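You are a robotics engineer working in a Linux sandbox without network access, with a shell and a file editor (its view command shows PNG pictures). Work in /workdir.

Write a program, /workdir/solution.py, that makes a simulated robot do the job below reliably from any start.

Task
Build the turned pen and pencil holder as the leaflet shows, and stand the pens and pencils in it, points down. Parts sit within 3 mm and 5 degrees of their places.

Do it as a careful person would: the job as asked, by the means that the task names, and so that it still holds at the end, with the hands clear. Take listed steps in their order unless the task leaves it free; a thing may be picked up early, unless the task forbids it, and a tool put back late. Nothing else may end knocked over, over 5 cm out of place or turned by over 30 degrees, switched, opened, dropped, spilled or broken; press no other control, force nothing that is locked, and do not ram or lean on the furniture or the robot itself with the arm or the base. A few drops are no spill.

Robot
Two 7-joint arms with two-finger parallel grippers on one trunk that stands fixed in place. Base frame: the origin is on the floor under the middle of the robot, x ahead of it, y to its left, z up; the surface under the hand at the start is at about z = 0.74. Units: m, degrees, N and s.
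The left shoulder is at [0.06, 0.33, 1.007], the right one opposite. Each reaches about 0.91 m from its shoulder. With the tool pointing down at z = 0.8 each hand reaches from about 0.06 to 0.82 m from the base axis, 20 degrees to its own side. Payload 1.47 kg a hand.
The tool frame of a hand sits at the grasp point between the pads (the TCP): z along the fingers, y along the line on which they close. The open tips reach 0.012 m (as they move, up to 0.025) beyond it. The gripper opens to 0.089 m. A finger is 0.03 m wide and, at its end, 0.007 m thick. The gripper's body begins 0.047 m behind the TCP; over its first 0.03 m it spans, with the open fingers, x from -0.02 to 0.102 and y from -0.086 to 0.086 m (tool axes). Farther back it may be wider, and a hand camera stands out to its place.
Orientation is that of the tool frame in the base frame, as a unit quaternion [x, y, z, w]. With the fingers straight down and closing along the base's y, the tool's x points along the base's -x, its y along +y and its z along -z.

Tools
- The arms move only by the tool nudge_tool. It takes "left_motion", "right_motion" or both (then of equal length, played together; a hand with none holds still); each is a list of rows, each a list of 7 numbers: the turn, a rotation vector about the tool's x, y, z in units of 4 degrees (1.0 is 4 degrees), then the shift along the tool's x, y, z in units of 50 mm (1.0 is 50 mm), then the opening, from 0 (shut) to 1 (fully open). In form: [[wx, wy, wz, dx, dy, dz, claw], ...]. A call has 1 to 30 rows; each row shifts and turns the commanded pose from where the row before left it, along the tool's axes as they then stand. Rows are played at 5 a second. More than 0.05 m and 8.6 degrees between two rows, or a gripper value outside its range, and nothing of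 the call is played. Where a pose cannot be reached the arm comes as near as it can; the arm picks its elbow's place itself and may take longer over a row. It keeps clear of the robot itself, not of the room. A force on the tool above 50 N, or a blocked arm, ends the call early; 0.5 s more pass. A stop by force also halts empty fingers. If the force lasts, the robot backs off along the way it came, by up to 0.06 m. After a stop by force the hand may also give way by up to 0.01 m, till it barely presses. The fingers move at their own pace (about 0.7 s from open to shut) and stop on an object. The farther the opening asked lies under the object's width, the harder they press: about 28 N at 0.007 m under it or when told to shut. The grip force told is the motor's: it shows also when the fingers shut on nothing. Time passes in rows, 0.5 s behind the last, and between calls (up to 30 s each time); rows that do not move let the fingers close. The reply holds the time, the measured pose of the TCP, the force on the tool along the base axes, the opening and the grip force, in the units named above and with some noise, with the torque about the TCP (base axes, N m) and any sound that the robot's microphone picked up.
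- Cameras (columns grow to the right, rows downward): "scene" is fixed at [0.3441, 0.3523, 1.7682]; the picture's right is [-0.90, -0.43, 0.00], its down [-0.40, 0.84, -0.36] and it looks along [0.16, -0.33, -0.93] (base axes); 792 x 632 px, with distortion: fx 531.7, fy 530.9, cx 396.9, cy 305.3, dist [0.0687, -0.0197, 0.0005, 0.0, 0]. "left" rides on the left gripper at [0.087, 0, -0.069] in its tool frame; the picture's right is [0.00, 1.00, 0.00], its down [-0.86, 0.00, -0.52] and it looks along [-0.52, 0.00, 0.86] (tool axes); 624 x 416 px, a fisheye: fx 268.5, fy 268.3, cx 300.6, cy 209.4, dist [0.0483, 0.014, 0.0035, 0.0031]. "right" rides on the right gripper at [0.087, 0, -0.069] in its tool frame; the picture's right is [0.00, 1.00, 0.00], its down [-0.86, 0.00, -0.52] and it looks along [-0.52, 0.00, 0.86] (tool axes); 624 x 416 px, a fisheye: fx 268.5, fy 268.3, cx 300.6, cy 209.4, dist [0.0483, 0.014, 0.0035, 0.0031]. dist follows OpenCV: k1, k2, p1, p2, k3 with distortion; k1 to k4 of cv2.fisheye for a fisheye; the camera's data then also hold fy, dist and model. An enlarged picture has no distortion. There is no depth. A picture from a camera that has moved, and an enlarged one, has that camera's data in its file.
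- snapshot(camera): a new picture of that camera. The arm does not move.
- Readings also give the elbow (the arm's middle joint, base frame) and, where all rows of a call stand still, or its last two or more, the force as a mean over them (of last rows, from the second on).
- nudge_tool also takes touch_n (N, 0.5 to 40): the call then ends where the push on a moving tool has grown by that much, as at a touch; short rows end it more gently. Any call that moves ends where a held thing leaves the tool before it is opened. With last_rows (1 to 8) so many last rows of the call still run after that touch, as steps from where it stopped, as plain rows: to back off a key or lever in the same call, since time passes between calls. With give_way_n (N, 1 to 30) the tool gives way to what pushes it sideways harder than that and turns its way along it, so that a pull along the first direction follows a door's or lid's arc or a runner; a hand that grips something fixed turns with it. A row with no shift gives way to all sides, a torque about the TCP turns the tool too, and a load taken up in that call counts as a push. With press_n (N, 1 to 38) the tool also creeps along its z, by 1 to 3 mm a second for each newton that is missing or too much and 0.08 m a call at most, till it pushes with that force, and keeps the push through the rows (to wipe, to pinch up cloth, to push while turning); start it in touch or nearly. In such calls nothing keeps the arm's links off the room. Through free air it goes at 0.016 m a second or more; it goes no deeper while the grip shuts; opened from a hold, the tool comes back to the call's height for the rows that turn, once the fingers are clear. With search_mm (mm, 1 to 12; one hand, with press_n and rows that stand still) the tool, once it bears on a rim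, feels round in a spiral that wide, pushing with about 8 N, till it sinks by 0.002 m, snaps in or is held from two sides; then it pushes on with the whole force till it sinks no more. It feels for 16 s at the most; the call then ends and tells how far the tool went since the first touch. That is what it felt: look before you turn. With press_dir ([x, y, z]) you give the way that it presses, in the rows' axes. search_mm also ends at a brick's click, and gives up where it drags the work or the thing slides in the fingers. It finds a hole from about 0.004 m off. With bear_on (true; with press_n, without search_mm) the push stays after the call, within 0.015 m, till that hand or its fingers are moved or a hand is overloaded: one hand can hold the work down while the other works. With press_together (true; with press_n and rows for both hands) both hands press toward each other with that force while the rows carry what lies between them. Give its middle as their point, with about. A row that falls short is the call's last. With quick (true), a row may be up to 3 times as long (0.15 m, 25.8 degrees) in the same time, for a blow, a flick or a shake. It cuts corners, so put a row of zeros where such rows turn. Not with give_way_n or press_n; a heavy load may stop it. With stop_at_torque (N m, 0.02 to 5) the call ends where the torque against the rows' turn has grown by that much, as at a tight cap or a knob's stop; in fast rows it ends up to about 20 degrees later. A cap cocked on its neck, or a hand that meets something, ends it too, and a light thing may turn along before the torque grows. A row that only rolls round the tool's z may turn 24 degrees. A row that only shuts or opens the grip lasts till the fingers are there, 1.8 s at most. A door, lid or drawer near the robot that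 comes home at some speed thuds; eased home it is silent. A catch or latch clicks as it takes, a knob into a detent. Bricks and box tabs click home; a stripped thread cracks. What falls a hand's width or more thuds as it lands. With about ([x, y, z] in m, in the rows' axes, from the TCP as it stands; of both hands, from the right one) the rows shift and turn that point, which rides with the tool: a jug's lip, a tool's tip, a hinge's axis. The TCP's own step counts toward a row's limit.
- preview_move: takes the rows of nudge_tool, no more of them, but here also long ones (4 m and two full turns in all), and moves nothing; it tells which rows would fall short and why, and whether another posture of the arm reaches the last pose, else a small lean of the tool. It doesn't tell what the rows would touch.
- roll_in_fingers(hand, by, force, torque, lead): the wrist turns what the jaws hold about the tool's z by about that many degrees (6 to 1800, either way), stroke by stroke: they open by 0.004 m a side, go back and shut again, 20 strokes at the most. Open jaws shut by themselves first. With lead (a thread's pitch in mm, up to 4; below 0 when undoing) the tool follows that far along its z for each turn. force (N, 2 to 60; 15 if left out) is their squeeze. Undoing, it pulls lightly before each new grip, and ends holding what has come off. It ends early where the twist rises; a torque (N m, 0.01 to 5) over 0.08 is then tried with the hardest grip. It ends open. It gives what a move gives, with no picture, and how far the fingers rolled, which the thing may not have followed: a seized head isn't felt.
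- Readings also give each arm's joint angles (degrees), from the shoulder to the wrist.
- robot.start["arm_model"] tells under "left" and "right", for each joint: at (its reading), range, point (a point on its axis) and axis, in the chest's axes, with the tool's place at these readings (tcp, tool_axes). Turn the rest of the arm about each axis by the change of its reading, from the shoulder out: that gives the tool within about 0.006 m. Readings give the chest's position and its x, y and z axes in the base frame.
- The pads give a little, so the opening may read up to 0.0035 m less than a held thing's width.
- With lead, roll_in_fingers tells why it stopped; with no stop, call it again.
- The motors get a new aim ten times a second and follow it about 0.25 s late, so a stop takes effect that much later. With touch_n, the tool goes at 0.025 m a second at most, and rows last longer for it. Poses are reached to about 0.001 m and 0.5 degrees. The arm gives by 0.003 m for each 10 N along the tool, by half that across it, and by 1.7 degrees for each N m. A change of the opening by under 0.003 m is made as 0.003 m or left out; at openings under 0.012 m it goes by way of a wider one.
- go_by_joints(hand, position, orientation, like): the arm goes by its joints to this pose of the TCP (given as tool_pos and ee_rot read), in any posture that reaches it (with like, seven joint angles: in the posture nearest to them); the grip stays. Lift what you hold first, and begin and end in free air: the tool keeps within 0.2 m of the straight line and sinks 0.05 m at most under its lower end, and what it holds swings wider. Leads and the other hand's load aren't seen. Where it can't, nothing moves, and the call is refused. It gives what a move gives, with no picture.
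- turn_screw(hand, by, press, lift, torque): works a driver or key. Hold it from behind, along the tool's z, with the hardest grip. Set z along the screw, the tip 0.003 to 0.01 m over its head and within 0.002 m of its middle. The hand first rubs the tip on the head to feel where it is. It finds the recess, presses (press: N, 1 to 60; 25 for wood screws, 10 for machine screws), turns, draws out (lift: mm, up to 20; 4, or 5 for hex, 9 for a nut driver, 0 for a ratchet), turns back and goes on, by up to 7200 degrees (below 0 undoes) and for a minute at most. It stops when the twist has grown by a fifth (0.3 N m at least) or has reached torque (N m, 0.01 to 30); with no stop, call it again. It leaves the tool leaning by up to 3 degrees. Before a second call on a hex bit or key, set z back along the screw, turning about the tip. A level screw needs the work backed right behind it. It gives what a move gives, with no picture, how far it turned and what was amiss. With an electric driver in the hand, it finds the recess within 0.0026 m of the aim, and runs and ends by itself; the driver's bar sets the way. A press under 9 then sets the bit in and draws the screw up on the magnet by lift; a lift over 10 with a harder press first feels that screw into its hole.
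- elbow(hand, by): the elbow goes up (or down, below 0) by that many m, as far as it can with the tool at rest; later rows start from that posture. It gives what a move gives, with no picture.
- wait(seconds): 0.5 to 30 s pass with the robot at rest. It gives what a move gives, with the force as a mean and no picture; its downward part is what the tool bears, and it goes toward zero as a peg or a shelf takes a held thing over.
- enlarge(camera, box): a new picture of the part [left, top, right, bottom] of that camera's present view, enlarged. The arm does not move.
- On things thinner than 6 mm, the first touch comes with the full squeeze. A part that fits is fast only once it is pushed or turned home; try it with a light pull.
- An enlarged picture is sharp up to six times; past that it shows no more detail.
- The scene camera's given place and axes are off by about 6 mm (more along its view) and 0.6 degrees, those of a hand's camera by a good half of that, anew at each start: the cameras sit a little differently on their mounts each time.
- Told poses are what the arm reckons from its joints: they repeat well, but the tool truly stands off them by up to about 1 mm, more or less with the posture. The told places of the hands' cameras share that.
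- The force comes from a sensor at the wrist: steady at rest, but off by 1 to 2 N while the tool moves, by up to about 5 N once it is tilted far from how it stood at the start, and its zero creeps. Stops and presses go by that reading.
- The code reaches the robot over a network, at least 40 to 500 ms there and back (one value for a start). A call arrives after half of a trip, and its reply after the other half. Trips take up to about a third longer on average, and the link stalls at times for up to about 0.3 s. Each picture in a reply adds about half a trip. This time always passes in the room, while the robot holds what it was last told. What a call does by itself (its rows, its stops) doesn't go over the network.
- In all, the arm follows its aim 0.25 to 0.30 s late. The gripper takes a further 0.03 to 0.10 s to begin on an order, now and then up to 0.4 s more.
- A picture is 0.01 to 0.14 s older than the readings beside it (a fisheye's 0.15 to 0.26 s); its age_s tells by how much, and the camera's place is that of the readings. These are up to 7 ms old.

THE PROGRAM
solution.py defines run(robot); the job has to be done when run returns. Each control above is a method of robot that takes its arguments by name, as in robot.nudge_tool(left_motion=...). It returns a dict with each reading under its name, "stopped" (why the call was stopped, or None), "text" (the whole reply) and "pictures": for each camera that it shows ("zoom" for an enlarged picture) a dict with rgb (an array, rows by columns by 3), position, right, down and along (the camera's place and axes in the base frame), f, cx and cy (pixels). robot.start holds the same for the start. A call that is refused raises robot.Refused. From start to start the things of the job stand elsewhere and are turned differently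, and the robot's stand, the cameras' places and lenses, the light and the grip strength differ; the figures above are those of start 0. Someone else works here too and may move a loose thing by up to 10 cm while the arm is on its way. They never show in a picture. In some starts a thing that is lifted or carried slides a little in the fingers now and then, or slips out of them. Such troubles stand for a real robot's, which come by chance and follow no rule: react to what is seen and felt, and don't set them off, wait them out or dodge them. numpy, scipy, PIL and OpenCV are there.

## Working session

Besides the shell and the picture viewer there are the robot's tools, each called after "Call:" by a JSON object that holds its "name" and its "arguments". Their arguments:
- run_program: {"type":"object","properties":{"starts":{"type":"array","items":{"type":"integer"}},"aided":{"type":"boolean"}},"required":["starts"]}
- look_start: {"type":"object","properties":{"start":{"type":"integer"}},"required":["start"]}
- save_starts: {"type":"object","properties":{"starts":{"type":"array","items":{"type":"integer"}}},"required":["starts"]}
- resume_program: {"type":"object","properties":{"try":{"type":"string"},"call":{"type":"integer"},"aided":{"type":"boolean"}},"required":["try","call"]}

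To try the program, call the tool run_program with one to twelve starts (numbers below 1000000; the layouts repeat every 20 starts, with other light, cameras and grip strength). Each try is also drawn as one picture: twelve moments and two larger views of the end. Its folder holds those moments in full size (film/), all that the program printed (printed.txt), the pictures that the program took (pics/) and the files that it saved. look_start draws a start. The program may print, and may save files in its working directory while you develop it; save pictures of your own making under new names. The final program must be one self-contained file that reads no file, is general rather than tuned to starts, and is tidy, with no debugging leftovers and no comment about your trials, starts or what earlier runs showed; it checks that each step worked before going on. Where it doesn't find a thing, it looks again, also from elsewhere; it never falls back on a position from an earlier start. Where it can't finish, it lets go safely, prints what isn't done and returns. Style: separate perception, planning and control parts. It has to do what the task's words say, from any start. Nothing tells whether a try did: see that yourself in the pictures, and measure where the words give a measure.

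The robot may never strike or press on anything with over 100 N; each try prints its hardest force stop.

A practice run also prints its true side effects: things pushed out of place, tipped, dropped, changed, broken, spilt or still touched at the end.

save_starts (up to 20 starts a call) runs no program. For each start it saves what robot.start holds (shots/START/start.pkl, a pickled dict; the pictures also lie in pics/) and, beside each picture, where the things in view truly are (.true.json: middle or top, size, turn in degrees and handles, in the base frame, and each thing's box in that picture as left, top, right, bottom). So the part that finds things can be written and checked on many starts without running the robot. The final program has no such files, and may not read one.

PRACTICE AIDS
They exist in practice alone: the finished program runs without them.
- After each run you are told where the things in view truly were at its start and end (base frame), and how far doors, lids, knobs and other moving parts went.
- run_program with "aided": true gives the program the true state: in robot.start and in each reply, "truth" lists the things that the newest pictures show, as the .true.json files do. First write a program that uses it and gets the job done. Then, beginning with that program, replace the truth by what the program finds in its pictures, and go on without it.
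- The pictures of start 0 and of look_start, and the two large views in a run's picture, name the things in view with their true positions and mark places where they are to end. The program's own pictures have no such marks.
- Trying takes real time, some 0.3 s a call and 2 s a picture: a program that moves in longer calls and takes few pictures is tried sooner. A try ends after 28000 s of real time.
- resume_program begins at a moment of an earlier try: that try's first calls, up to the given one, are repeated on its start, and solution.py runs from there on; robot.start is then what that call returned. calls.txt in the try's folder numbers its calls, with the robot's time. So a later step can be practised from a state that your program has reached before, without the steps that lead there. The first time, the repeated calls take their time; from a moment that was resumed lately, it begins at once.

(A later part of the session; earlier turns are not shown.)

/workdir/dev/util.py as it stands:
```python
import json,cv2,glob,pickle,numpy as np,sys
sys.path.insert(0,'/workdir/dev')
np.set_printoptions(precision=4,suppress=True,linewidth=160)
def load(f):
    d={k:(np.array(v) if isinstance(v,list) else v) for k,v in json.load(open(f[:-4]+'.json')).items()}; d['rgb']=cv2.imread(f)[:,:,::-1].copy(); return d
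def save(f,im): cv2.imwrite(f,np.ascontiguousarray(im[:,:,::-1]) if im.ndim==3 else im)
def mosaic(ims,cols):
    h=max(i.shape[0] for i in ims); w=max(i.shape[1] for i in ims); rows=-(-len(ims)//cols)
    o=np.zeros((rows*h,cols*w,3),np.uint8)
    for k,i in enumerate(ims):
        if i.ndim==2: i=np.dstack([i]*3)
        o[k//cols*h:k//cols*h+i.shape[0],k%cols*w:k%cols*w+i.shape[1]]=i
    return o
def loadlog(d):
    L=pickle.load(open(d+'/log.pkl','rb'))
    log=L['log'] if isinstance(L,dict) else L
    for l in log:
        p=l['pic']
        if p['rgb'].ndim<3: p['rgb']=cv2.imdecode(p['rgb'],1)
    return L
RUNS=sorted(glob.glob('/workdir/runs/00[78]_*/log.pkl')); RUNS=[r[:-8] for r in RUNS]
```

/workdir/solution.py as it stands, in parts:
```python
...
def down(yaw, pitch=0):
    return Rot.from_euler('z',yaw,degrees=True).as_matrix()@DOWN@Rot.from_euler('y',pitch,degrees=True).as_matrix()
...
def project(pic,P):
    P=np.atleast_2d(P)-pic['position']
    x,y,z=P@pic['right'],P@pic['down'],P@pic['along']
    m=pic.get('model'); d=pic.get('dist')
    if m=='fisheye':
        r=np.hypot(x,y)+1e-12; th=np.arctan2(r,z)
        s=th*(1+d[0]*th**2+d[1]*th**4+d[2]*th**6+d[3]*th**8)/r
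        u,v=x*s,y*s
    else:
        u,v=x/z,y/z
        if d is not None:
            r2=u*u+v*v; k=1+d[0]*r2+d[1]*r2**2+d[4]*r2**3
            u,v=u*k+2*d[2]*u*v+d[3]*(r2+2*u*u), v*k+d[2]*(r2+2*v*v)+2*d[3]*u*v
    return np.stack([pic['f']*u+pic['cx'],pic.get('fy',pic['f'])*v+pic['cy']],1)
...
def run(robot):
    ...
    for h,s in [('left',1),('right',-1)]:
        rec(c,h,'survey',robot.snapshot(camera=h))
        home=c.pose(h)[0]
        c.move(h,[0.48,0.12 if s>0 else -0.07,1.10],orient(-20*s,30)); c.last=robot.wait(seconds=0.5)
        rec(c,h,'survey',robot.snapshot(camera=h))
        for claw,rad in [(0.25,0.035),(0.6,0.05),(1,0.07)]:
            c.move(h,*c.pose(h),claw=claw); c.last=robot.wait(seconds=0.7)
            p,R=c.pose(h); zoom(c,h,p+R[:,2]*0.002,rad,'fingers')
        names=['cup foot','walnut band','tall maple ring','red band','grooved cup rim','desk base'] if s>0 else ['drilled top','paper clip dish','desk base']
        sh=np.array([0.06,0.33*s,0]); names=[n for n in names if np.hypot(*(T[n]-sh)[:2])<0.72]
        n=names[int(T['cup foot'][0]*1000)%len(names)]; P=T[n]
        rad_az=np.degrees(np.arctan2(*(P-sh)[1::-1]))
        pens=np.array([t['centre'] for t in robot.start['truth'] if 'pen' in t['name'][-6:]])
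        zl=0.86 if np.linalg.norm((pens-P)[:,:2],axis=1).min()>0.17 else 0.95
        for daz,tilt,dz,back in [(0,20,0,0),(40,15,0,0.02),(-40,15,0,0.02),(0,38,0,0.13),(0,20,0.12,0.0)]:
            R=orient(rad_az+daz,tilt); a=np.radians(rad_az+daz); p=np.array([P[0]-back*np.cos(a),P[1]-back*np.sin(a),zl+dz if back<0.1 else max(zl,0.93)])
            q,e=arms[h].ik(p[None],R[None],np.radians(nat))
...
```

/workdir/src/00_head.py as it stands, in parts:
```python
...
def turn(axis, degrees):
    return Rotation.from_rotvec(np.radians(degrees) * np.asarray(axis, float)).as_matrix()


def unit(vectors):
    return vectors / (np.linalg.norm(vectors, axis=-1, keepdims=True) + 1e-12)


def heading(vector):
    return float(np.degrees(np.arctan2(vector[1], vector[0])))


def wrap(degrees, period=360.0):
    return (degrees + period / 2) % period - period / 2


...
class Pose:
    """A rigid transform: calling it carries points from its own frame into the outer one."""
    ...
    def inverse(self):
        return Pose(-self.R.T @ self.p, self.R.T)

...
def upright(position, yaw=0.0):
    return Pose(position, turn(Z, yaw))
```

```bash
cd /workdir && cat > src/10_models.py <<'EOF'


# ======================================================================================================================
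# Models. Every shape has its origin in the middle of its underside and z along its axis.
# ======================================================================================================================

TABLE = 0.74


def circle(radius, height, centre=(0, 0), count=None):
    """Points and tangents of a level circle."""
    angles = np.linspace(0, 2 * np.pi, count or int(12 + 1.6 * radius), endpoint=False) + radius + height
    outward = np.stack([np.cos(angles), np.sin(angles), 0 * angles], 1)
    return np.array([*centre, height]) + radius * outward, np.cross(Z, outward)


def segment(start, end, count):
    """Points and tangents of a straight line, its ends left out."""
    points = np.linspace(start, end, count + 2)[1:-1]
    return points, np.tile(unit(np.subtract(end, start)), (count, 1))


def lattice(low, high, pitch):
    """Points that fill a box."""
    axes = [np.linspace(a, b, int(np.ceil((b - a) / pitch)) + 1) for a, b in zip(low, high)]
    return np.stack(np.meshgrid(*axes), -1).reshape(-1, len(axes))


class Shape:
    """A solid, described in millimetres by contains() and curves(), and bounded by a sphere."""
    middle, extent = np.zeros(3), 0.0

    def hides(self, pose, points, eye):
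        """Which of the points lie behind this solid as seen from the eye."""
        local = pose.inverse()
        start = local(points) / MM
        way = unit(local(eye) / MM - start)
        nearest = ((self.middle - start) * way).sum(1)
        half_chord = np.sqrt(np.maximum(self.extent ** 2 - ((self.middle - start) ** 2).sum(1) + nearest ** 2, 0))
        enter, leave = np.maximum(nearest - half_chord, 0.6), nearest + half_chord
        hit = leave > enter
        along = enter[hit, None] + (leave - enter)[hit, None] * np.linspace(0, 1, 70) ** 1.4
        hit[hit] = self.contains(start[hit, None] + along[..., None] * way[hit, None]).any(1)
        return hit

    def edges(self, pose, eye, blockers=()):
        """The points and tangents of the edges that can be seen from the eye."""
        points, tangents = map(np.concatenate, zip(*self.curves(pose.inverse()(eye) / MM)))
        points, tangents = pose(points * MM), tangents @ pose.R.T
        for shape, place in [(self, pose), *blockers]:
            seen = ~shape.hides(place, points, eye)
            points, tangents = points[seen], tangents[seen]
        return points, tangents


class Turned(Shape):
    """A solid of revolution. The profile lists (radius, height) and a third entry where a crease shows."""
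    CELLS_PER_MM = 5

    def __init__(self, profile):
        self.profile = np.array([corner[:2] for corner in profile], float)
        self.creases = [corner[:2] for corner in profile if len(corner) > 2]
        self.radius, self.height = self.profile.max(0)
        self.middle, self.extent = Z * self.height / 2, np.hypot(self.radius, self.height / 2)
        self.section = np.zeros((int(self.height + 3) * self.CELLS_PER_MM, int(self.radius + 3) * self.CELLS_PER_MM), np.uint8)
        cv2.fillPoly(self.section, [np.round((self.profile + [0, 1]) * self.CELLS_PER_MM).astype(np.int32)], 1)
        self.section = cv2.erode(self.section, np.ones((3, 3), np.uint8))

    def contains(self, points):
        cells = np.stack([points[..., 2] + 1, np.hypot(points[..., 0], points[..., 1])], -1) * self.CELLS_PER_MM
        cells = np.clip(cells + 0.5, 0, np.array(self.section.shape) - 1).astype(int)
        return self.section[cells[..., 0], cells[..., 1]] > 0

    def curves(self, eye):
        curves = [circle(*crease) for crease in self.creases]
        for low, high in zip(self.profile, self.profile[1:]):
            widening, rise = high - low
            if rise < 2.5:
                continue
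            cosine = (low[0] + widening / rise * (eye[2] - low[1])) / max(np.hypot(eye[0], eye[1]), 1e-6)
            for side in (1, -1) if abs(cosine) < 0.95 else ():
                plane = np.array([turn(Z, heading(eye) + side * np.degrees(np.arccos(cosine))) @ X, Z])
                curves.append(segment(low @ plane, high @ plane, int(rise / 3) + 1))
        return curves

    def spheres(self):
        """Points with radii (in the fourth column) that stand for the solid when clearance is reckoned."""
        if self.radius < 10:
            return np.array([[0, 0, z, self.radius] for z in np.linspace(0, self.height - self.radius / 2, 28)])
        rings = [circle(self.radius, z, count=36)[0] for z in np.linspace(5, self.height, int(self.height / 9) + 1)]
        return np.pad(np.concatenate(rings), ((0, 0), (0, 1)))


class DrilledTop(Turned):
    """The top with its knob and six holes; a big hole lies on its x axis."""
    FACE, CHAMFER, BIG, SMALL, PITCH_RADIUS = 22.0, 1.2, 6.05, 4.45, 21.2

    def __init__(self):
        super().__init__([(0, 0), (30.5, 0, 1), (30.5, 12), (38.45, 12, 1), (38.45, 16.8, 1), (35.2, 21.2), (30, 22),
                          (6.2, 22, 1), (7.5, 26.4), (7.5, 35.5, 1), (5, 39, 1), (0, 39)])
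        self.holes = [((turn(Z, 60 * k) @ X)[:2] * self.PITCH_RADIUS, self.SMALL if k % 2 else self.BIG) for k in range(6)]

    def contains(self, points):
        solid = super().contains(points)
        flare = np.clip(points[..., 2] - self.FACE + self.CHAMFER, 0, self.CHAMFER) + 0.3
        for centre, radius in self.holes:
            solid &= np.linalg.norm(points[..., :2] - centre, axis=-1) > radius + flare
        return solid

    def curves(self, eye):
        mouth = [(self.CHAMFER, self.FACE), (0, self.FACE - self.CHAMFER), (0, 0)]
        return super().curves(eye) + [circle(r + wider, z, centre) for centre, r in self.holes for wider, z in mouth]

    def spheres(self):
        disc = np.concatenate([circle(r, z, count=int(r))[0] for r, z in [(38.5, 12), (38.5, 18), (33, 22), (14, 22)]])
        return np.concatenate([np.pad(disc, ((0, 0), (0, 1))), [[0, 0, z, 7.5] for z in (26, 29, 32.5)]])


class DeskBase(Shape):
    """The rounded board; its x axis runs from the big recess to the small one."""
    HALF, CORNER, CHAMFER, FLOOR = np.array([95.0, 55.0]), 45.4, 3.0, 14.0
    BIG, SMALL = (-38.0, 25.45), (52.0, 17.4)
    radius, height, middle, extent = 95.0, 20.0, Z * 10, 98.0

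    def contains(self, points):
        beyond = np.linalg.norm(np.maximum(np.abs(points[..., :2]) - self.HALF + self.CORNER, 0), axis=-1)
        z = points[..., 2]
        solid = (z < self.height - 0.2) & (beyond < self.CORNER - 0.3 - np.maximum(z - self.height + self.CHAMFER, 0))
        for x, radius in (self.BIG, self.SMALL):
            wall = radius + 0.3 + np.maximum(z - self.height + 1.55, 0)
            solid &= (z < self.FLOOR - 0.3) | (np.hypot(points[..., 0] - x, points[..., 1]) > wall)
        return solid

    def contour(self, inset, height):
        long, short = self.HALF - self.CORNER
        angles = np.radians(np.r_[0, np.linspace(0, 90, 14), [90] * 9])
        outward = np.stack([np.cos(angles), np.sin(angles), 0 * angles], 1)
        spine = np.stack([np.r_[[long] * 15, np.linspace(0.9, 0.05, 9) * long], np.r_[short / 3, [short] * 23], 0 * angles], 1)
        quarters = [np.array([sx, sy, 1]) for sx in (1, -1) for sy in (1, -1)]
        points = np.concatenate([(spine + outward * (self.CORNER - inset) + Z * height) * q for q in quarters])
        return points, np.concatenate([np.cross(Z, outward * q) for q in quarters])

    def curves(self, eye):
        mouth = [(1.55, self.height), (0, self.height - 1.6), (0, self.FLOOR)]
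        recesses = [circle(r + wider, z, (x, 0)) for x, r in (self.BIG, self.SMALL) for wider, z in mouth]
        return recesses + [self.contour(self.CHAMFER, self.height), self.contour(0, self.height - self.CHAMFER)]

    def spheres(self):
        points = np.concatenate([self.contour(inset, self.height)[0][::step] for inset, step in [(0, 1), (20, 3), (40, 6)]])
        return np.pad(points, ((0, 0), (0, 1)))


class Gripper(Shape):
    """The hand at one opening, as boxes in the tool frame."""
    FULL_OPENING, HALF_PAD = 89.0, 16.0
    middle, extent = np.array([0.0, 0.0, -20.0]), 85.0

    def __init__(self, opening):
        self.half, self.tip = opening / 2, self.tip_at(opening)
        half, tip = self.half, self.tip
        knuckle_y, knuckle_z = (np.interp(opening, [0, 27, 53, 89], v) for v in ([53, 66, 77, 88], [-40, -47, -55, -72]))
        finger = [(16, half, half + 7, tip - 40, tip), (8, half + 7, half + 14, tip - 45, tip - 10),
                  (12, half + 4, half + 22, tip - 56, tip - 39), (12, 0, half + 38, tip - 72, tip - 58),
                  (12, 0, knuckle_y, -110, knuckle_z)]
        boxes = [((-x, side * y0, z0), (x, side * y1, z1)) for x, y0, y1, z0, z1 in finger for side in (1, -1)]
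        boxes += [((-26, -54, -75), (26, 54, -47)), ((-38, -54, -155), (38, 54, -75)), ((-38, -38, -280), (38, 38, -155)),
                  ((-58, -25, -120), (-30, 25, -82)), ((75, -15, -102), (112, 15, -64)), ((36, -15, -135), (100, 15, -95))]
        boxes = np.array(boxes, float)
        self.centres, self.halves = boxes.mean(1), np.abs(boxes[:, 1] - boxes[:, 0]) / 2
        signs = np.array(list(itertools.product((1, -1), repeat=3)))
        self.corners = self.centres[:, None] + self.halves[:, None] * signs

    @staticmethod
    def tip_at(opening):
        """How far the finger tips reach beyond the TCP; they swing on links 55 mm long."""
        return np.sqrt(55 ** 2 - (opening / 2 - 9) ** 2) - 30.04

    def distance(self, points):
        outside = np.abs(points[..., None, :] - self.centres) - self.halves
        return (np.linalg.norm(np.maximum(outside, 0), axis=-1) + np.minimum(outside.max(-1), 0)).min(-1)

    def contains(self, points):
        return (np.abs(points[..., None, :] - self.centres[:6]) < self.halves[:6]).all(-1).any(-1)

    def silhouette(self):
        """The fingers' outline as the hand camera sees it: points, tangents and the side on which it is bright."""
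        lines = [((15.41, 2, -1.55), (15.41, 7, -1.55), 6, 1), ((15.79, 7.04, -0.5), (16.02, 7.09, -12), 10, 1),
                 ((14, 0.1, -1.09), (-12, 0.1, -1.09), 14, -1), ((-14.45, 0.08, -4), (-14.45, 0.08, -33), 16, -1),
                 ((7.84, 14.05, -12), (7.96, 14.07, -33), 14, 1), ((6.84, 9.5, -10.05), (6.77, 13, -10.12), 5, 1)]
        root, pieces = np.array([0, self.half, self.tip]), []
        for (start, end, count, bright), side in itertools.product(lines, (1, -1)):
            points, tangents = segment((root + start) * [1, side, 1], (root + end) * [1, side, 1], count)
            pieces.append((points * MM, tangents, np.full(count, bright * side)))
        return tuple(map(np.concatenate, zip(*pieces)))


@dataclass(frozen=True)
class Material:
    """A colour relative to the table's: its hue, its least saturation and the range of its brightness."""
    hue: float
    hue_width: float
    saturation: float
    brightness: tuple


MAPLE = Material(-65, 13, 0.12, (-0.7, 1.0))
WALNUT = Material(-33, 14, 0.08, (-1.4, -0.2))
CHERRY = Material(-36, 10, 0.24, (-0.9, 0.3))
PADAUK = Material(-8, 12, 0.25, (-1.2, 0.3))
PURPLE = Material(40, 25, 0.25, (-1.4, 0.2))
GREEN = Material(-140, 28, 0.25, (-1.4, 0.2))
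PAPER = Material(0, 1e3, -0.13, (0.1, 2.0))


@dataclass(frozen=True, eq=False)
class Kind:
    """A sort of part, and how it is held (millimetres)."""
    name: str
    shape: Shape
    material: Material
    shoulder: float = 0.0      # height of the face that comes to rest on the part below
    width: float = 0.0         # across the place where it is gripped
    opening: float = 0.0       # of the fingers on their way down to it
    grip_height: float = 0.0   # of the pads' lowest corner
    period: float = 0.0        # it looks the same after this turn about its axis; 0 if after any

    @property
    def slender(self):
        return self.shape.radius < 10


def rebate(height):
    return [(40, height - 0.5, 1), (39.4, height), (36.6, height, 1), (35.35, height - 1.15, 1),
            (35.35, height - 5.4, 1), (31, height - 5.4, 1)]


SPIGOT = [(31, 0, 1), (34.7, 0, 1), (34.7, 5), (39.4, 5), (40, 5.6, 1)]
BASE = Kind("desk base", DeskBase(), WALNUT, period=360)
FOOT = Kind("cup foot", Turned([(0, 0), (25, 0, 1), (25, 6), (35.8, 6), (38.3, 8.8, 1), (39.5, 15), (38, 21), (40, 27),
                                *rebate(41), (30.9, 19.9, 1), (29.2, 15.3), (0, 13)]), MAPLE, 6, 80, 89, 25)
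WALNUT_BAND = Kind("walnut band", Turned(SPIGOT + rebate(16)), WALNUT, 5, 80, 89, 5.5)
TALL_RING = Kind("tall maple ring", Turned(SPIGOT + rebate(35)), MAPLE, 5, 80, 89, 18)
RED_BAND = Kind("red band", Turned(SPIGOT + rebate(16)), PADAUK, 5, 80, 89, 5.5)
RIM = Kind("grooved cup rim", Turned(SPIGOT + [(40, 22.5, 1), (39.4, 23), (32.5, 23, 1), (31, 21.65, 1)]), MAPLE, 5, 80, 89, 7)
TOP = Kind("drilled top", DrilledTop(), WALNUT, 12, 15, 40, 23.5, period=120)
DISH = Kind("paper clip dish", Turned([(0, 0), (17, 0, 1), (17, 6), (24, 6), (28, 9.3, 1), (28, 24, 1), (27, 25, 1),
                                       (24.45, 25, 1), (23.5, 15, 1), (0, 10)]), CHERRY, 6, 56, 72, 9.5)
PEN = Kind("pen", Turned([(0, 0), (0.5, 0), (3.9, 16, 1), (5, 30, 1), (5.3, 45), (5.3, 74.5, 1), (5.3, 79, 1), (5.3, 125),
                          (4.8, 140, 1), (4.4, 143, 1), (2.1, 145, 1), (0, 145)]), PURPLE, 0, 10.7, 28, 124)
PENCIL = Kind("pencil", Turned([(0, 0), (0.3, 0), (3.75, 20, 1), (3.75, 148, 1), (3.75, 158.5, 1), (3, 160, 1), (0, 160)]),
              GREEN, 0, 7.5, 24, 144)
STACK = (FOOT, WALNUT_BAND, TALL_RING, RED_BAND, RIM, TOP)
STEPS = (*STACK, DISH, PEN, PEN, PEN, PENCIL, PENCIL, PENCIL)

RACK_HALF, RACK_HEIGHT, RACK_FLOOR = np.array([125.0, 28.0]), 50.0, 6.0
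LEAFLET_WIDTH, LEAFLET_HEIGHT, LEAFLET_LEAN = 420.0, 265.0, 20.0
EOF
cat > src/20_perception.py <<'EOF'


# ======================================================================================================================
# Perception
# ======================================================================================================================

def sample(image, pixels):
    """The image's values at these places, interpolated."""
    flat = np.asarray(pixels, np.float32).reshape(-1, 2)
    padded = np.pad(flat, ((0, -len(flat) % 256 + 256), (0, 0))).reshape(-1, 256, 2)
    values = cv2.remap(image, padded, None, cv2.INTER_LINEAR, borderMode=cv2.BORDER_REPLICATE)
    return values.reshape(-1, *image.shape[2:])[:len(flat)].reshape(pixels.shape[:-1] + image.shape[2:])


def camera_pose(picture):
    axes = np.array([picture["right"], picture["down"], picture["along"]], float).T
    return Pose(picture["position"], Rotation.from_matrix(axes).as_matrix())


class Lens:
    """A hand camera's fisheye, or the plain perspective of an enlarged picture."""

    def __init__(self, picture):
        self.focal = np.array([picture["f"], picture.get("fy", picture["f"])], float)
        self.centre = np.array([picture["cx"], picture["cy"]], float)
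        self.size = np.array(np.shape(picture["rgb"])[1::-1])
        self.fisheye = [*picture["dist"][::-1], 1] if picture.get("model") == "fisheye" else None

    def project(self, points):
        across, depth = points[..., :2], points[..., 2:]
        if self.fisheye is None:
            return across / np.maximum(depth, MM) * self.focal + self.centre
        angle = np.arctan2(np.linalg.norm(across, axis=-1, keepdims=True), depth)
        return unit(across) * angle * np.polyval(self.fisheye, angle ** 2) * self.focal + self.centre


class View:
    """A picture, the camera's pose, and the solids known to stand in the way."""

    def __init__(self, picture, pose, blockers=()):
        self.lens, self.pose, self.blockers = Lens(picture), pose, list(blockers)
        self.rgb = cv2.GaussianBlur(np.asarray(picture["rgb"], np.float32), (0, 0), 0.7)

    def project(self, points):
        return self.lens.project(self.pose.inverse()(points))

    def shows(self, pixels):
        return ((pixels > 4) & (pixels < self.lens.size - 5)).all(-1)

    def pixels_per_mm(self, point):
        return self.lens.focal[0] * MM / np.linalg.norm(point - self.pose.p)


# ---- Fitting a model's edges to the edges in pictures ----------------------------------------------------------------

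@dataclass
class Fit:
    pose: Pose
    quality: float   # share of the model's edges that the pictures bear out, weighted by contrast
    count: int       # of the edge points in view


def edge_candidates(view, points, tangents, bright_side, pivot, reach):
    """For each model point, the strongest edges across it within reach (mm).

    Returns how the point moves across its edge with the six motions of the model (mm per m or radian),
    the edges' offsets (mm), their weights and the size of a pixel (mm)."""
    pixels = view.project(points)
    shown = view.shows(pixels)
    points, tangents, bright_side, pixels = points[shown], tangents[shown], bright_side[shown], pixels[shown]
    scale = view.pixels_per_mm(points.mean(0) if len(points) else pivot)
    along = unit(view.project(points + 1e-4 * tangents) - pixels)
    across = np.stack([along[:, 1], -along[:, 0]], 1)
    steps = np.arange(-1, 2) if not len(points) else np.arange(-int(reach * scale) - 6, int(reach * scale) + 7)
    strip = pixels[:, None, None] + steps[:, None, None] * across[:, None, None] + np.linspace(-3, 3, 5)[:, None] * along[:, None, None]
    colours = sample(view.rgb, strip).mean(2)
    change = colours[:, 2:] - colours[:, :-2]
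    slope = np.linalg.norm(change, axis=2)
    before, at, after = slope[:, :-2], slope[:, 1:-1], slope[:, 2:]
    wanted = (at >= before) & (at > after) & (change[:, 1:-1].sum(2) * bright_side[:, None] >= 0)
    contrast = np.where(wanted, at / (np.linalg.norm(colours[:, 2:-2], axis=2) + 30), 0)
    offsets = steps[2:-2] + np.clip((before - after) / np.minimum(2 * (before - 2 * at + after), -1e-6), -1, 1)
    best = np.argsort(-contrast, 1)[:, :8]
    contrast, offsets = np.take_along_axis(contrast, best, 1), np.take_along_axis(offsets, best, 1)
    shift = np.stack([((view.project(points + 1e-4 * axis) - pixels) * across).sum(1) / 1e-4 for axis in (X, Y, Z)], 1)
    motion = np.hstack([shift, np.cross(points - pivot, shift)])
    return motion / scale, offsets / scale, contrast / (contrast + 0.06), np.full(len(points), 1 / scale)


def best_motion(motion, offsets, weights, pixel, spread, reach):
    """The motion within the spread that lays most model points on edges: a random search that narrows down."""
    rng = np.random.default_rng(0)
    trials = rng.uniform(-1, 1, (2500, 6)) * spread
    trials[0] = 0
    bins = np.linspace(-reach, reach, 241)
    for share in (0.12, 0.06, 0.03, 0.015):
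        width = np.maximum(0.8 * share * reach, np.maximum(0.25, 0.7 * pixel))[:, None, None]
        support = (weights[:, :, None] * np.exp(-0.5 * ((bins - offsets[:, :, None]) / width) ** 2)).max(1)
        index = np.clip((trials @ motion.T + reach) / (bins[1] - bins[0]) + 0.5, 0, len(bins) - 1).astype(int)
        leaders = trials[np.argsort(-support[np.arange(len(motion)), index].mean(1))[:25]]
        trials = np.concatenate([leaders, np.repeat(leaders, 30, 0) + rng.normal(size=(750, 6)) * spread * share])
    return leaders[0]


def align(views, edges, pose, shift, twist=(0, 0, 0), pivot=(0, 0, 0), search=True):
    """Moves a model by about shift (mm) and twist (degrees, about the pivot) until its edges lie on those in the views.

    edges(view, pose) gives the model's points, tangents and bright sides (0 where unknown)."""
    spread = np.r_[np.broadcast_to(shift, 3) * MM, np.radians(np.broadcast_to(twist, 3))]
    travelled, fit = np.zeros(6), Fit(pose, 0.0, 0)

    def candidates(reach):
        found = [edge_candidates(view, *edges(view, pose), pose(pivot), reach) for view in views]
        found = [f for f in found if len(f[0])]
        return [np.concatenate(column) for column in zip(*found)] if sum(len(f[0]) for f in found) >= 15 else None

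    def moved(step):
        about, rotation = pose(pivot), Rotation.from_rotvec(step[3:]).as_matrix()
        return Pose(rotation @ (pose.p - about) + about + step[:3], rotation @ pose.R)

    for share in (1, 0.35) if search else ():
        reach = share * (1.3 * spread[:3].max() / MM + 60 * spread[3:].max()) + 1
        found = candidates(reach)
        if found is None:
            return fit
        step = best_motion(*found, share * spread, reach)
        pose, travelled = moved(step), travelled + step
    for tolerance in (0.4, 0.25, 0.25):
        found = candidates(1.0)
        if found is None:
            return fit
        motion, offsets, weights, pixel = found
        width, step, scaled = np.maximum(tolerance, 0.7 * pixel), np.zeros(6), motion * spread
        for _ in range(6):
            errors = offsets - (motion @ step)[:, None]
            support = weights * np.exp(-0.5 * (errors / width[:, None]) ** 2)
            error, support = errors[np.arange(len(errors)), support.argmax(1)], support.max(1)
            weight = support / (2 * width) ** 2
            pull = scaled.T @ (weight * error) - (travelled + step) / np.maximum(spread, 1e-12)
            step += spread * np.linalg.solve((scaled.T * weight) @ scaled + np.eye(6), pull)
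        pose, travelled = moved(step), travelled + step
    return Fit(pose, float(support.mean()), len(support))


def locate(views, shape, pose, shift, twist=(0, 0, 0), pivot=None, search=True):
    """Fits a shape that is thought to be near this pose."""
    def edges(view, place):
        points, tangents = shape.edges(place, view.pose.p, view.blockers)
        return points, tangents, np.zeros(len(points))

    return align(views, edges, pose, shift, twist, shape.middle * MM if pivot is None else pivot, search)


def calibrate_mount(mount, shots):
    """The camera's true pose in the tool frame, from pictures of the fingers given as (picture, opening)."""
    outlines = {View(picture, mount): Gripper(opening).silhouette() for picture, opening in shots}

    def edges(view, pose):
        points, tangents, bright_side = outlines[view]
        return pose(points), tangents @ pose.R.T, bright_side

    fit = align(outlines, edges, Pose(), 12, pivot=mount.p)
    fit = align(outlines, edges, fit.pose, 3, 0.3, pivot=mount.p, search=False)
    return Fit(fit.pose.inverse() @ mount, fit.quality, fit.count)


# ---- Finding things on the table by their colours --------------------------------------------------------------------

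def likeness(material, rgb, table_colour):
    """From 0 to 1, how well each colour suits the material. A negative saturation is an upper limit."""
    level = np.log(rgb + 8) - np.log(np.float32(table_colour) + 8)
    red, blue, brightness = level[..., 0] - level[..., 1], level[..., 2] - level[..., 1], level.mean(-1)
    hue = np.exp(-0.5 * (wrap(np.degrees(np.arctan2(blue, red)) - material.hue) / material.hue_width) ** 2)
    saturation = np.clip(0.5 + 1.5 * (np.hypot(red, blue) - abs(material.saturation)) / material.saturation, 0, 1)
    darkest, brightest = material.brightness
    return hue * saturation * np.clip(0.5 + 5 * np.minimum(brightness - darkest, brightest - brightness), 0, 1)


class TableMap:
    """Wide views laid over each other in level planes, in which each material's places can be searched."""
    CELL, ORIGIN, CELLS = 2.5, np.array([0.18, -0.68]), (340, 560)

    def __init__(self, views):
        self.views = views
        self.grid = np.stack(np.meshgrid(*map(np.arange, self.CELLS), indexing="ij"), -1) * self.CELL * MM + self.ORIGIN
        self.masks = [self.free_pixels(view) for view in views]
        self.table_colours = [self.table_colour(view, mask) for view, mask in zip(views, self.masks)]
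        self.planes, self.images = {}, {}

    @staticmethod
    def free_pixels(view):
        """1 where the view shows the room, 0 on the own hand and outside the lens's circle."""
        mask = np.zeros(view.rgb.shape[:2], np.float32)
        cv2.circle(mask, np.round(view.lens.centre).astype(int), int(1.15 * view.lens.focal[0]), 1, -1)
        gripper, tool = view.blockers[0]
        for corners in gripper.corners[:11]:
            cv2.fillConvexPoly(mask, cv2.convexHull(view.project(tool(corners * MM)).astype(np.int32)), 0)
        return cv2.erode(mask, np.ones((7, 7), np.uint8), borderValue=0)

    @staticmethod
    def table_colour(view, mask):
        points = np.pad(lattice((0.35, -0.35), (0.8, 0.45), 0.01), ((0, 0), (0, 1)), constant_values=TABLE)
        pixels = view.project(points)
        free = sample(mask, pixels) > 0.5
        return np.median(sample(view.rgb, pixels[free]) if free.sum() > 50 else view.rgb[mask > 0], 0)

    def layer(self, material, height):
        """How much the plane at this height (mm) over the table looks like the material."""
        if height not in self.planes:
            points = np.dstack([self.grid, np.full(self.CELLS, TABLE + height * MM)])
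            self.planes[height] = []
            for view, mask in zip(self.views, self.masks):
                pixels = view.project(points).astype(np.float32)
                steepness = np.maximum(unit(view.pose.p - points)[..., 2], 0).astype(np.float32)
                self.planes[height].append((pixels, sample(mask, pixels) * steepness ** 2))
        if material not in self.images:
            self.images[material] = [likeness(material, v.rgb, c) for v, c in zip(self.views, self.table_colours)]
        total = sum(sample(image, pixels) * weight for image, (pixels, weight) in zip(self.images[material], self.planes[height]))
        return total / (sum(weight for _, weight in self.planes[height]) + 0.05)

    def search(self, pattern, yaws=(0,), count=5, apart=30):
        """The best places for a pattern of (material, height, points, weight), as (score, pose), the best first."""
        layers = [self.layer(material, height) for material, height, _, _ in pattern]
        best, best_yaw = np.full(self.CELLS, -np.inf, np.float32), np.zeros(self.CELLS)
        for yaw in yaws:
            score = 0
            for layer, (_, _, points, weight) in zip(layers, pattern):
                cells = np.round(points[:, :2] @ turn(Z, yaw)[:2, :2].T / self.CELL).astype(int)
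                half = np.abs(cells).max()
                kernel = np.zeros((2 * half + 1,) * 2, np.float32)
                np.add.at(kernel, tuple((cells + half).T), weight / len(cells))
                score = score + cv2.filter2D(layer, -1, kernel, borderType=cv2.BORDER_CONSTANT)
            best_yaw[score > best] = yaw
            best = np.maximum(best, score)
        places = []
        for _ in range(count):
            cell = np.unravel_index(best.argmax(), self.CELLS)
            places.append((float(best[cell]), upright([*self.grid[cell], TABLE], best_yaw[cell])))
            best[np.linalg.norm(self.grid - self.grid[cell], axis=-1) < apart * MM] = -np.inf
        return places


def annulus(inner, outer):
    points = lattice((-outer, -outer), (outer, outer), 1.25)
    radius = np.linalg.norm(points, axis=1)
    return points[(radius >= inner) & (radius <= outer)]


def standing_pattern(kind):
    """Where a thing that stands upright shows its material, and where it doesn't."""
    material, radius, height = kind.material, kind.shape.radius, kind.shape.height
    if kind is BASE:
        return [(material, 16, kind.shape.contour(inset, 0)[0], weight) for inset, weight in [(5, 0.6), (25, 0.4), (-8, -0.8)]]
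    if kind is TOP:
        return [(material, 16, annulus(28, 37), 0.7), (MAPLE, 35, annulus(0, 5), 0.3), (material, 16, annulus(44, 50), -0.7)]
    if kind is DISH:
        return [(material, 23, annulus(0, 27), 1), (material, 23, annulus(33, 39), -1)]
    if kind.slender:
        return [(material, level, annulus(0, 2), 0.25) for level in (65, 95, 120, 140)] + [(material, 120, annulus(12, 20), -0.7)]
    return [(material, height, annulus(33, 39), 1), (material, height, annulus(45, 51), -0.7),
            (material, 16, annulus(0, 12), 0.15 if kind is FOOT else -0.3)]


def leaflet_pattern():
    """A leaning sheet whose lower edge runs along y through the origin."""
    half, pattern = LEAFLET_WIDTH / 2, []
    for height in (16, 65):
        back = height * np.tan(np.radians(LEAFLET_LEAN))
        sides = [lattice((back, side * half + side * 12 - 6), (back + 10, side * half + side * 12 + 6), 2.5) for side in (1, -1)]
        pattern += [(PAPER, height, lattice((back - 3, -half), (back + 3, half), 2.5), 0.5),
                    (PAPER, height, np.concatenate(sides), -0.25)]
    return pattern + [(PAPER, 0, lattice((-14, -half), (-4, half), 2.5), -0.6)]
EOF
cat > dev/build.py <<'EOF'
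import glob,sys
src=''.join(open(f).read() for f in sorted(glob.glob('/workdir/src/*.py')))
open('/workdir/dev/sol.py','w').write(src)
if len(sys.argv)>1:
    extra='' if sys.argv[1]=='final' else ''.join(open('/workdir/dev/'+f).read() for f in sys.argv[1:])
    open('/workdir/solution.py','w').write(src+extra)
EOF
cat > dev/t17.py <<'EOF'
from util import *
from sol import *
import time
SV=pickle.load(open('dev/sviews.pkl','rb'))
NOM=Pose([0.087,0,-0.069],Rotation.from_matrix(np.array([[0,1,0],[-0.856,0,-0.517],[-0.517,0,0.856]]).T).as_matrix())
TN={PEN:'turned pen',PENCIL:'green pencil'}
ims=[]
for i in range(12):
    vs=SV[4*i:4*i+4]; T={(t['name'],tuple(t['centre'])):t for v in vs for t in v[3]}.values()
    views=[View(p,Pose(a,b),[(Gripper(89),Pose(a,b)@NOM.inverse())]) for p,a,b,_ in vs]
    t0=time.time(); m=TableMap(views); out=[]
    for k in (BASE,*STACK,DISH,PEN,PENCIL):
        res=m.search(standing_pattern(k),yaws=range(0,180,10) if k is BASE else (0,),count=5,apart=25 if k.slender else 50)
        C=np.array([t['centre'] for t in T if t['name']==TN.get(k,k.name)])
        s=''
        for sc,p in res:
            e=np.linalg.norm(C[:,:2]-p.p[:2],axis=1).min()*1000
            s+=('%.0f(%.0f) '%(sc*100,e) if e<15 else '%.0f '%(sc*100))
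            if e>=15 and '(' in s and not k.slender: break
        out.append(k.name.split()[-1][:4]+':'+s)
    res=m.search(leaflet_pattern(),yaws=range(-30,31,5),count=3,apart=250)
    print(RUNS[i][-2:],'|'.join(out),[(round(s,2),p.p[:2].round(3).tolist(),round(p.yaw)) for s,p in res],round(time.time()-t0,1))
    if i<6:
        v=views[3]; im=v.rgb.astype(np.uint8)
        for s,p in res:
            for z in (0,65,130):
                for u in v.project(p(np.linspace((z*np.tan(np.radians(LEAFLET_LEAN)),-210,z),(z*np.tan(np.radians(LEAFLET_LEAN)),210,z),30)*MM)): cv2.circle(im,u.astype(int),1,(0,0,255),-1)
        ims.append(im[:250])
save('dev/a.png',mosaic(ims,2))
EOF
python3 dev/build.py && python3 dev/t17.py
```

```text
20 base:94(2) 42 |foot:97(2) 64 |band:76(4) 51 |ring:75(1) 54 |band:75(4) 10 |rim:74(4) 69 |top:86(2) 45 |dish:80(1) 45 |pen:70(5) 66(3) 65(1) 24 24 |penc:71(1) 71(2) 64(1) 50 48  [(0.71, [0.795, 0.002], 0), (0.57, [1.0, 0.485], 0), (0.38, [0.182, 0.425], 0)] 2.5
21 base:89(3) 42 |foot:95(3) 73 |band:63(4) 56 |ring:82(2) 67 |band:82(4) 9 |rim:86(2) 77 |top:85(1) 37 |dish:51(3) 35 |pen:62(3) 62(5) 52(4) 31 26 |penc:71(2) 66(2) 59(2) 41 40  [(0.47, [0.802, 0.065], 0), (0.39, [0.525, 0.435], -5), (0.35, [0.182, 0.4], 0)] 2.2
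22 base:88(2) 40 |foot:89(1) 68 |band:75(2) 61 |ring:82(1) 59 |band:82(4) 11 |rim:84(1) 79 |top:88(3) 44 |dish:66(1) 34 |pen:65(1) 62(3) 62(3) 20 17 |penc:71(1) 67(1) 62(1) 52 50  [(0.74, [0.85, 0.017], 0), (0.37, [0.182, 0.422], 0), (0.34, [0.852, -0.475], -5)] 2.3
23 base:91(2) 41 |foot:102(3) 64 |band:80(3) 48 |ring:75(1) 61 |band:80(4) 11 |rim:88(2) 64 |top:83(2) 46 |dish:71(2) 35 |pen:62(3) 54(3) 46(5) 25 23 |penc:63(1) 59(2) 51 50 50  [(0.71, [0.84, 0.032], -5), (0.36, [0.975, 0.442], 5), (0.26, [0.84, -0.66], -5)] 2.4
24 base:87(2) 39 |foot:82(5) 74 |band:84(1) 43 |ring:86(3) 69 |band:72(1) 9 |rim:90(2) 79 |top:79(2) 46 |dish:63 58(5) 35 |pen:74(4) 66(3) 62(2) 26 25 |penc:71(1) 67(2) 59(2) 46 46  [(0.72, [0.795, -0.03], 0), (0.53, [1.0, 0.475], 0), (0.39, [0.255, 0.318], 30)] 2.4
25 base:86(2) 40 |foot:102(2) 69 |band:81(0) 60 |ring:79(2) 62 |band:76(1) 11 |rim:85(0) 71 |top:85(1) 43 |dish:64(4) 33 |pen:55(3) 40(4) 39(8) 29 29 |penc:65(3) 57(1) 53 52 50  [(0.73, [0.847, -0.045], 0), (0.37, [0.975, 0.412], 0), (0.33, [0.182, 0.405], 0)] 2.4
26 base:90(1) 41 |foot:98(2) 68 |band:76(4) 61 |ring:84(2) 56 |band:80(1) 10 |rim:85(1) 81 |top:91(4) 45 |dish:54(4) 44 |pen:60(2) 56(5) 54(3) 19 19 |penc:65(2) 62(2) 52 51(2) 51  [(0.74, [0.792, 0.122], 0), (0.43, [0.795, -0.588], 0), (0.42, [1.0, -0.305], 0)] 2.4
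28 base:87(2) 40 |foot:98(3) 73 |band:80(2) 49 |ring:86(2) 61 |band:84(2) 11 |rim:85(2) 80 |top:82(3) 44 |dish:76(3) 58 |pen:69(2) 63(2) 63(2) 26 25 |penc:69(1) 63(1) 53 53(1) 51  [(0.74, [0.79, -0.083], 0), (0.54, [1.0, 0.475], 0), (0.41, [0.948, -0.368], 0)] 2.6
30 base:92(3) 42 |foot:97(3) 73 |band:84(3) 66 |ring:81(1) 64 |band:78(2) 9 |rim:86(3) 71 |top:90(1) 48 |dish:77(1) 62 |pen:61(4) 42(4) 41(10) 29 29 |penc:66(3) 59(2) 48 48 47  [(0.72, [0.79, -0.055], 0), (0.57, [1.0, 0.48], 0), (0.36, [0.998, -0.43], 5)] 2.5
33 base:91(2) 40 |foot:94(2) 63 |band:69(3) 57 |ring:74(1) 57 |band:77(3) 10 |rim:83(2) 70 |top:83(2) 41 |dish:80(2) 35 |pen:56(3) 45(4) 41(2) 21 16 |penc:63(1) 59(1) 50 47 47  [(0.73, [0.845, 0.145], 0), (0.33, [0.852, -0.513], -5), (0.33, [0.182, 0.41], 0)] 2.6
38 base:90(2) 40 |foot:99(3) 73 |band:77(1) 66 |ring:83(2) 67 |band:79(1) 9 |rim:88(2) 77 |top:87(2) 44 |dish:56(5) 43 |pen:60(2) 52(4) 50(6) 27 27 |penc:72(2) 68(2) 52 52(1) 50  [(0.69, [0.79, 0.02], 0), (0.56, [1.0, 0.503], 0), (0.48, [0.992, -0.388], 5)] 2.6
39 base:72(3) 37 |foot:91(2) 60 |band:64 61(3) 26 |ring:60(5) 54 |band:84(2) 10 |rim:80(3) 63 |top:88(2) 34 |dish:61(4) 32 |pen:61(4) 55(7) 55(4) 25 21 |penc:68(2) 59(3) 58(5) 44 44  [(0.43, [0.822, 0.12], -5), (0.38, [0.85, -0.518], -5), (0.36, [0.182, 0.417], 0)] 2.6
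```

View /workdir/dev/a.png

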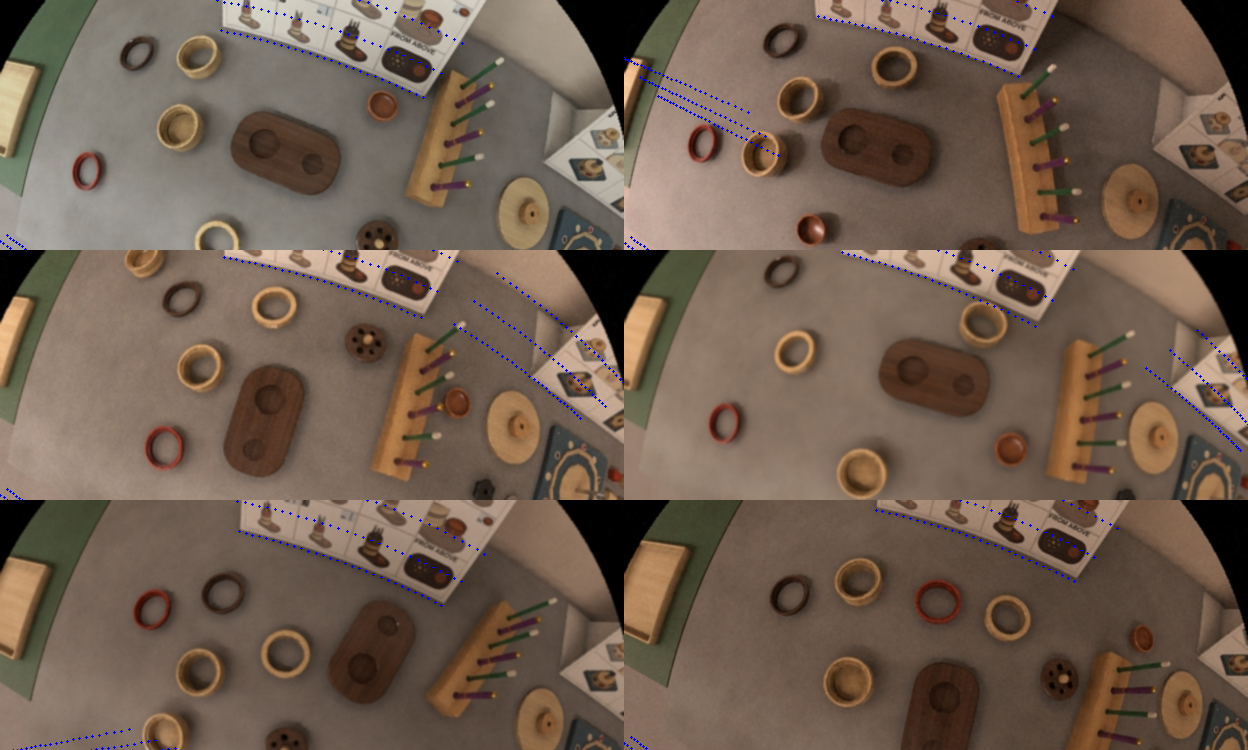

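```bash
cd /workdir && python3 - <<'EOF'
import re
s=open('src/10_models.py').read()
s=s.replace('''RACK_HALF, RACK_HEIGHT, RACK_FLOOR = np.array([125.0, 28.0]), 50.0, 6.0
LEAFLET_WIDTH, LEAFLET_HEIGHT, LEAFLET_LEAN = 420.0, 265.0, 20.0
''','''RACK = Kind("rack", Rack(), MAPLE, period=180)
LEAFLET = Kind("leaflet", Leaflet(), PAPER, period=360)
''')
s=s.replace('''class Gripper(Shape):''','''class Rack(Shape):
    """The block in which the pens and pencils stand in a row along its x axis."""
    HALF, FLOOR = np.array([125.0, 28.0, 25.0]), 6.0
    radius, height, middle, extent = 128.0, 50.0, Z * 25, 131.0

    def contains(self, points):
        return (np.abs(points - self.middle) < self.HALF - 0.3).all(-1)

    def curves(self, eye):
        corners = np.array([(1, 1, 0), (-1, 1, 0), (-1, -1, 0), (1, -1, 0), (1, 1, 0)]) * self.HALF
        return [segment(a + Z * z, b + Z * z, int(np.linalg.norm(a - b) / 6))
                for a, b in zip(corners, corners[1:]) for z in (0, self.height)]

    def spheres(self):
        return np.pad(lattice(self.middle - self.HALF * [1, 1, 0], self.middle + self.HALF, 14), ((0, 0), (0, 1)))


class Leaflet(Shape):
    """A sheet that leans back on its stand; its lower edge runs along y."""
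    HALF_WIDTH, SLOPE = 210.0, np.tan(np.radians(20))
    radius, height, middle, extent = 210.0, 265.0, np.zeros(3), 0.0

    def contains(self, points):
        return np.zeros(points.shape[:-1], bool)

    def at(self, y, z):
        return np.stack(np.broadcast_arrays(z * self.SLOPE, y, z), -1)

    def curves(self, eye):
        half = self.HALF_WIDTH
        return [segment(self.at(-half, 1), self.at(half, 1), 60),
                *(segment(self.at(y, 0), self.at(y, 150), 25) for y in (half, -half))]

    def spheres(self):
        sheet = self.at(*lattice((-self.HALF_WIDTH, 0), (self.HALF_WIDTH, self.height), 18).T)
        return np.pad(np.concatenate([sheet, sheet[::3] + X * 60]), ((0, 0), (0, 1)), constant_values=4)


class Gripper(Shape):''')
s=s.replace("PAPER = Material(0, 1e3, -0.13, (0.1, 2.0))","PAPER = Material(0, np.inf, -0.2, (0.1, 2.0), 1.0)")
s=s.replace('''    brightness: tuple
''','''    brightness: tuple
    blur: float = 0.2   # of the ends of that range
''')
open('src/10_models.py','w').write(s)
s=open('src/20_perception.py').read()
s=s.replace("np.clip(0.5 + 5 * np.minimum(brightness - darkest, brightest - brightness), 0, 1)","np.clip(0.5 + np.minimum(brightness - darkest, brightest - brightness) / material.blur, 0, 1)")
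i=s.index('def standing_pattern')
s=s[:i]+'''def standing_pattern(kind):
    """Where a thing that stands upright shows its material, and where it doesn't."""
    shape, material, height = kind.shape, kind.material, kind.shape.height
    if kind is LEAFLET:
        across = np.linspace(-1, 1, 170) * shape.HALF_WIDTH
        sides = [(material, z, shape.at(np.array([-1, 1]) * (shape.HALF_WIDTH + out), z), weight)
                 for z in (35, 65) for out, weight in [(-7, 0.5), (10, -0.5)]]
        return [(material, 0, shape.at(across, 0) + X * back, weight) for back, weight in [(5, 1.5), (-9, -1.5)]] + sides
    if kind is RACK:
        row = lattice((-100, 0), (100, 0), 2.5)
        return [(material, 50, lattice((-120, -24), (120, 24), 2.5), 1), (material, 50, row + [0, 42], -0.4),
                (material, 50, row - [0, 42], -0.4), (PURPLE, 95, row, 2), (GREEN, 95, row, 2)]
    if kind is BASE:
        return [(material, 16, shape.contour(inset, 0)[0], weight) for inset, weight in [(5, 0.6), (25, 0.4), (-8, -0.8)]]
    if kind is TOP:
        return [(material, 16, annulus(28, 37), 0.7), (MAPLE, 35, annulus(0, 5), 0.3), (material, 16, annulus(44, 50), -0.7)]
    if kind is DISH:
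        return [(material, 23, annulus(0, 27), 1), (material, 23, annulus(33, 39), -1)]
    if kind.slender:
        return [(material, z, points, weight) for z in (65, 95, 120, 140)
                for points, weight in [(annulus(0, 2), 0.25), (annulus(12, 16), -0.25)]]
    return [(material, height, annulus(33, 39), 1), (material, height, annulus(45, 51), -0.7),
            (material, 16, annulus(0, 12), 0.15 if kind is FOOT else -0.3)]
'''
open('src/20_perception.py','w').write(s)
EOF
cat > dev/t17.py <<'EOF'
from util import *
from sol import *
import time
SV=pickle.load(open('dev/sviews.pkl','rb'))
NOM=Pose([0.087,0,-0.069],Rotation.from_matrix(np.array([[0,1,0],[-0.856,0,-0.517],[-0.517,0,0.856]]).T).as_matrix())
TN={PEN:'turned pen',PENCIL:'green pencil',RACK:'drying block'}
ims=[]
for i in range(12):
    vs=SV[4*i:4*i+4]; T={(t['name'],tuple(t['centre'])):t for v in vs for t in v[3]}.values()
    views=[View(p,Pose(a,b),[(Gripper(89),Pose(a,b)@NOM.inverse())]) for p,a,b,_ in vs]
    t0=time.time(); m=TableMap(views); out=[]
    for k in (RACK,PEN,PENCIL):
        res=m.search(standing_pattern(k),yaws=range(0,180,5) if k is RACK else (0,),count=4 if k.slender else 2,apart=25 if k.slender else 100)
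        C=np.array([t['centre'] for t in T if t['name']==TN.get(k,k.name)])
        s=''
        for sc,p in res:
            e=np.linalg.norm(C[:,:2]-p.p[:2],axis=1).min()*1000
            s+=('%.0f(%.0f) '%(sc*100,e) if e<15 else '%.0f '%(sc*100))
        if k is RACK:
            f=locate(views,k.shape,res[0][1],(8,8,0),(0,0,4)); s+='q%.2f e%.1f'%(f.quality,np.linalg.norm(C[0,:2]-f.pose.p[:2])*1000)
        out.append(k.name.split()[-1][:4]+':'+s)
    res=m.search(standing_pattern(LEAFLET),yaws=range(-30,31,3),count=3,apart=300)
    fs=[locate(views,LEAFLET.shape,p,(8,15,0),(0,5,2)) for s,p in res]
    print(RUNS[i][-2:],'|'.join(out),[(round(s,2),round(f.quality,2),f.pose.p[:2].round(3).tolist(),round(f.pose.yaw),round(np.degrees(f.pose.R[0,2]))) for (s,p),f in zip(res,fs)])
    if i<6:
        v=views[2]; im=v.rgb.astype(np.uint8)
        for f in fs:
            for u in v.project(LEAFLET.shape.edges(f.pose,v.pose.p)[0]): cv2.circle(im,u.astype(int),1,(0,0,255),-1)
        ims.append(im[:250])
save('dev/a.png',mosaic(ims,2))
EOF
python3 dev/build.py && python3 dev/t17.py
```

```text
Traceback (most recent call last):
  File "/workdir/dev/t17.py", line 17, in <module>
    e=np.linalg.norm(C[:,:2]-p.p[:2],axis=1).min()*1000
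                     ~^^^^^^
IndexError: too many indices for array: array is 1-dimensional, but 2 were indexed
```

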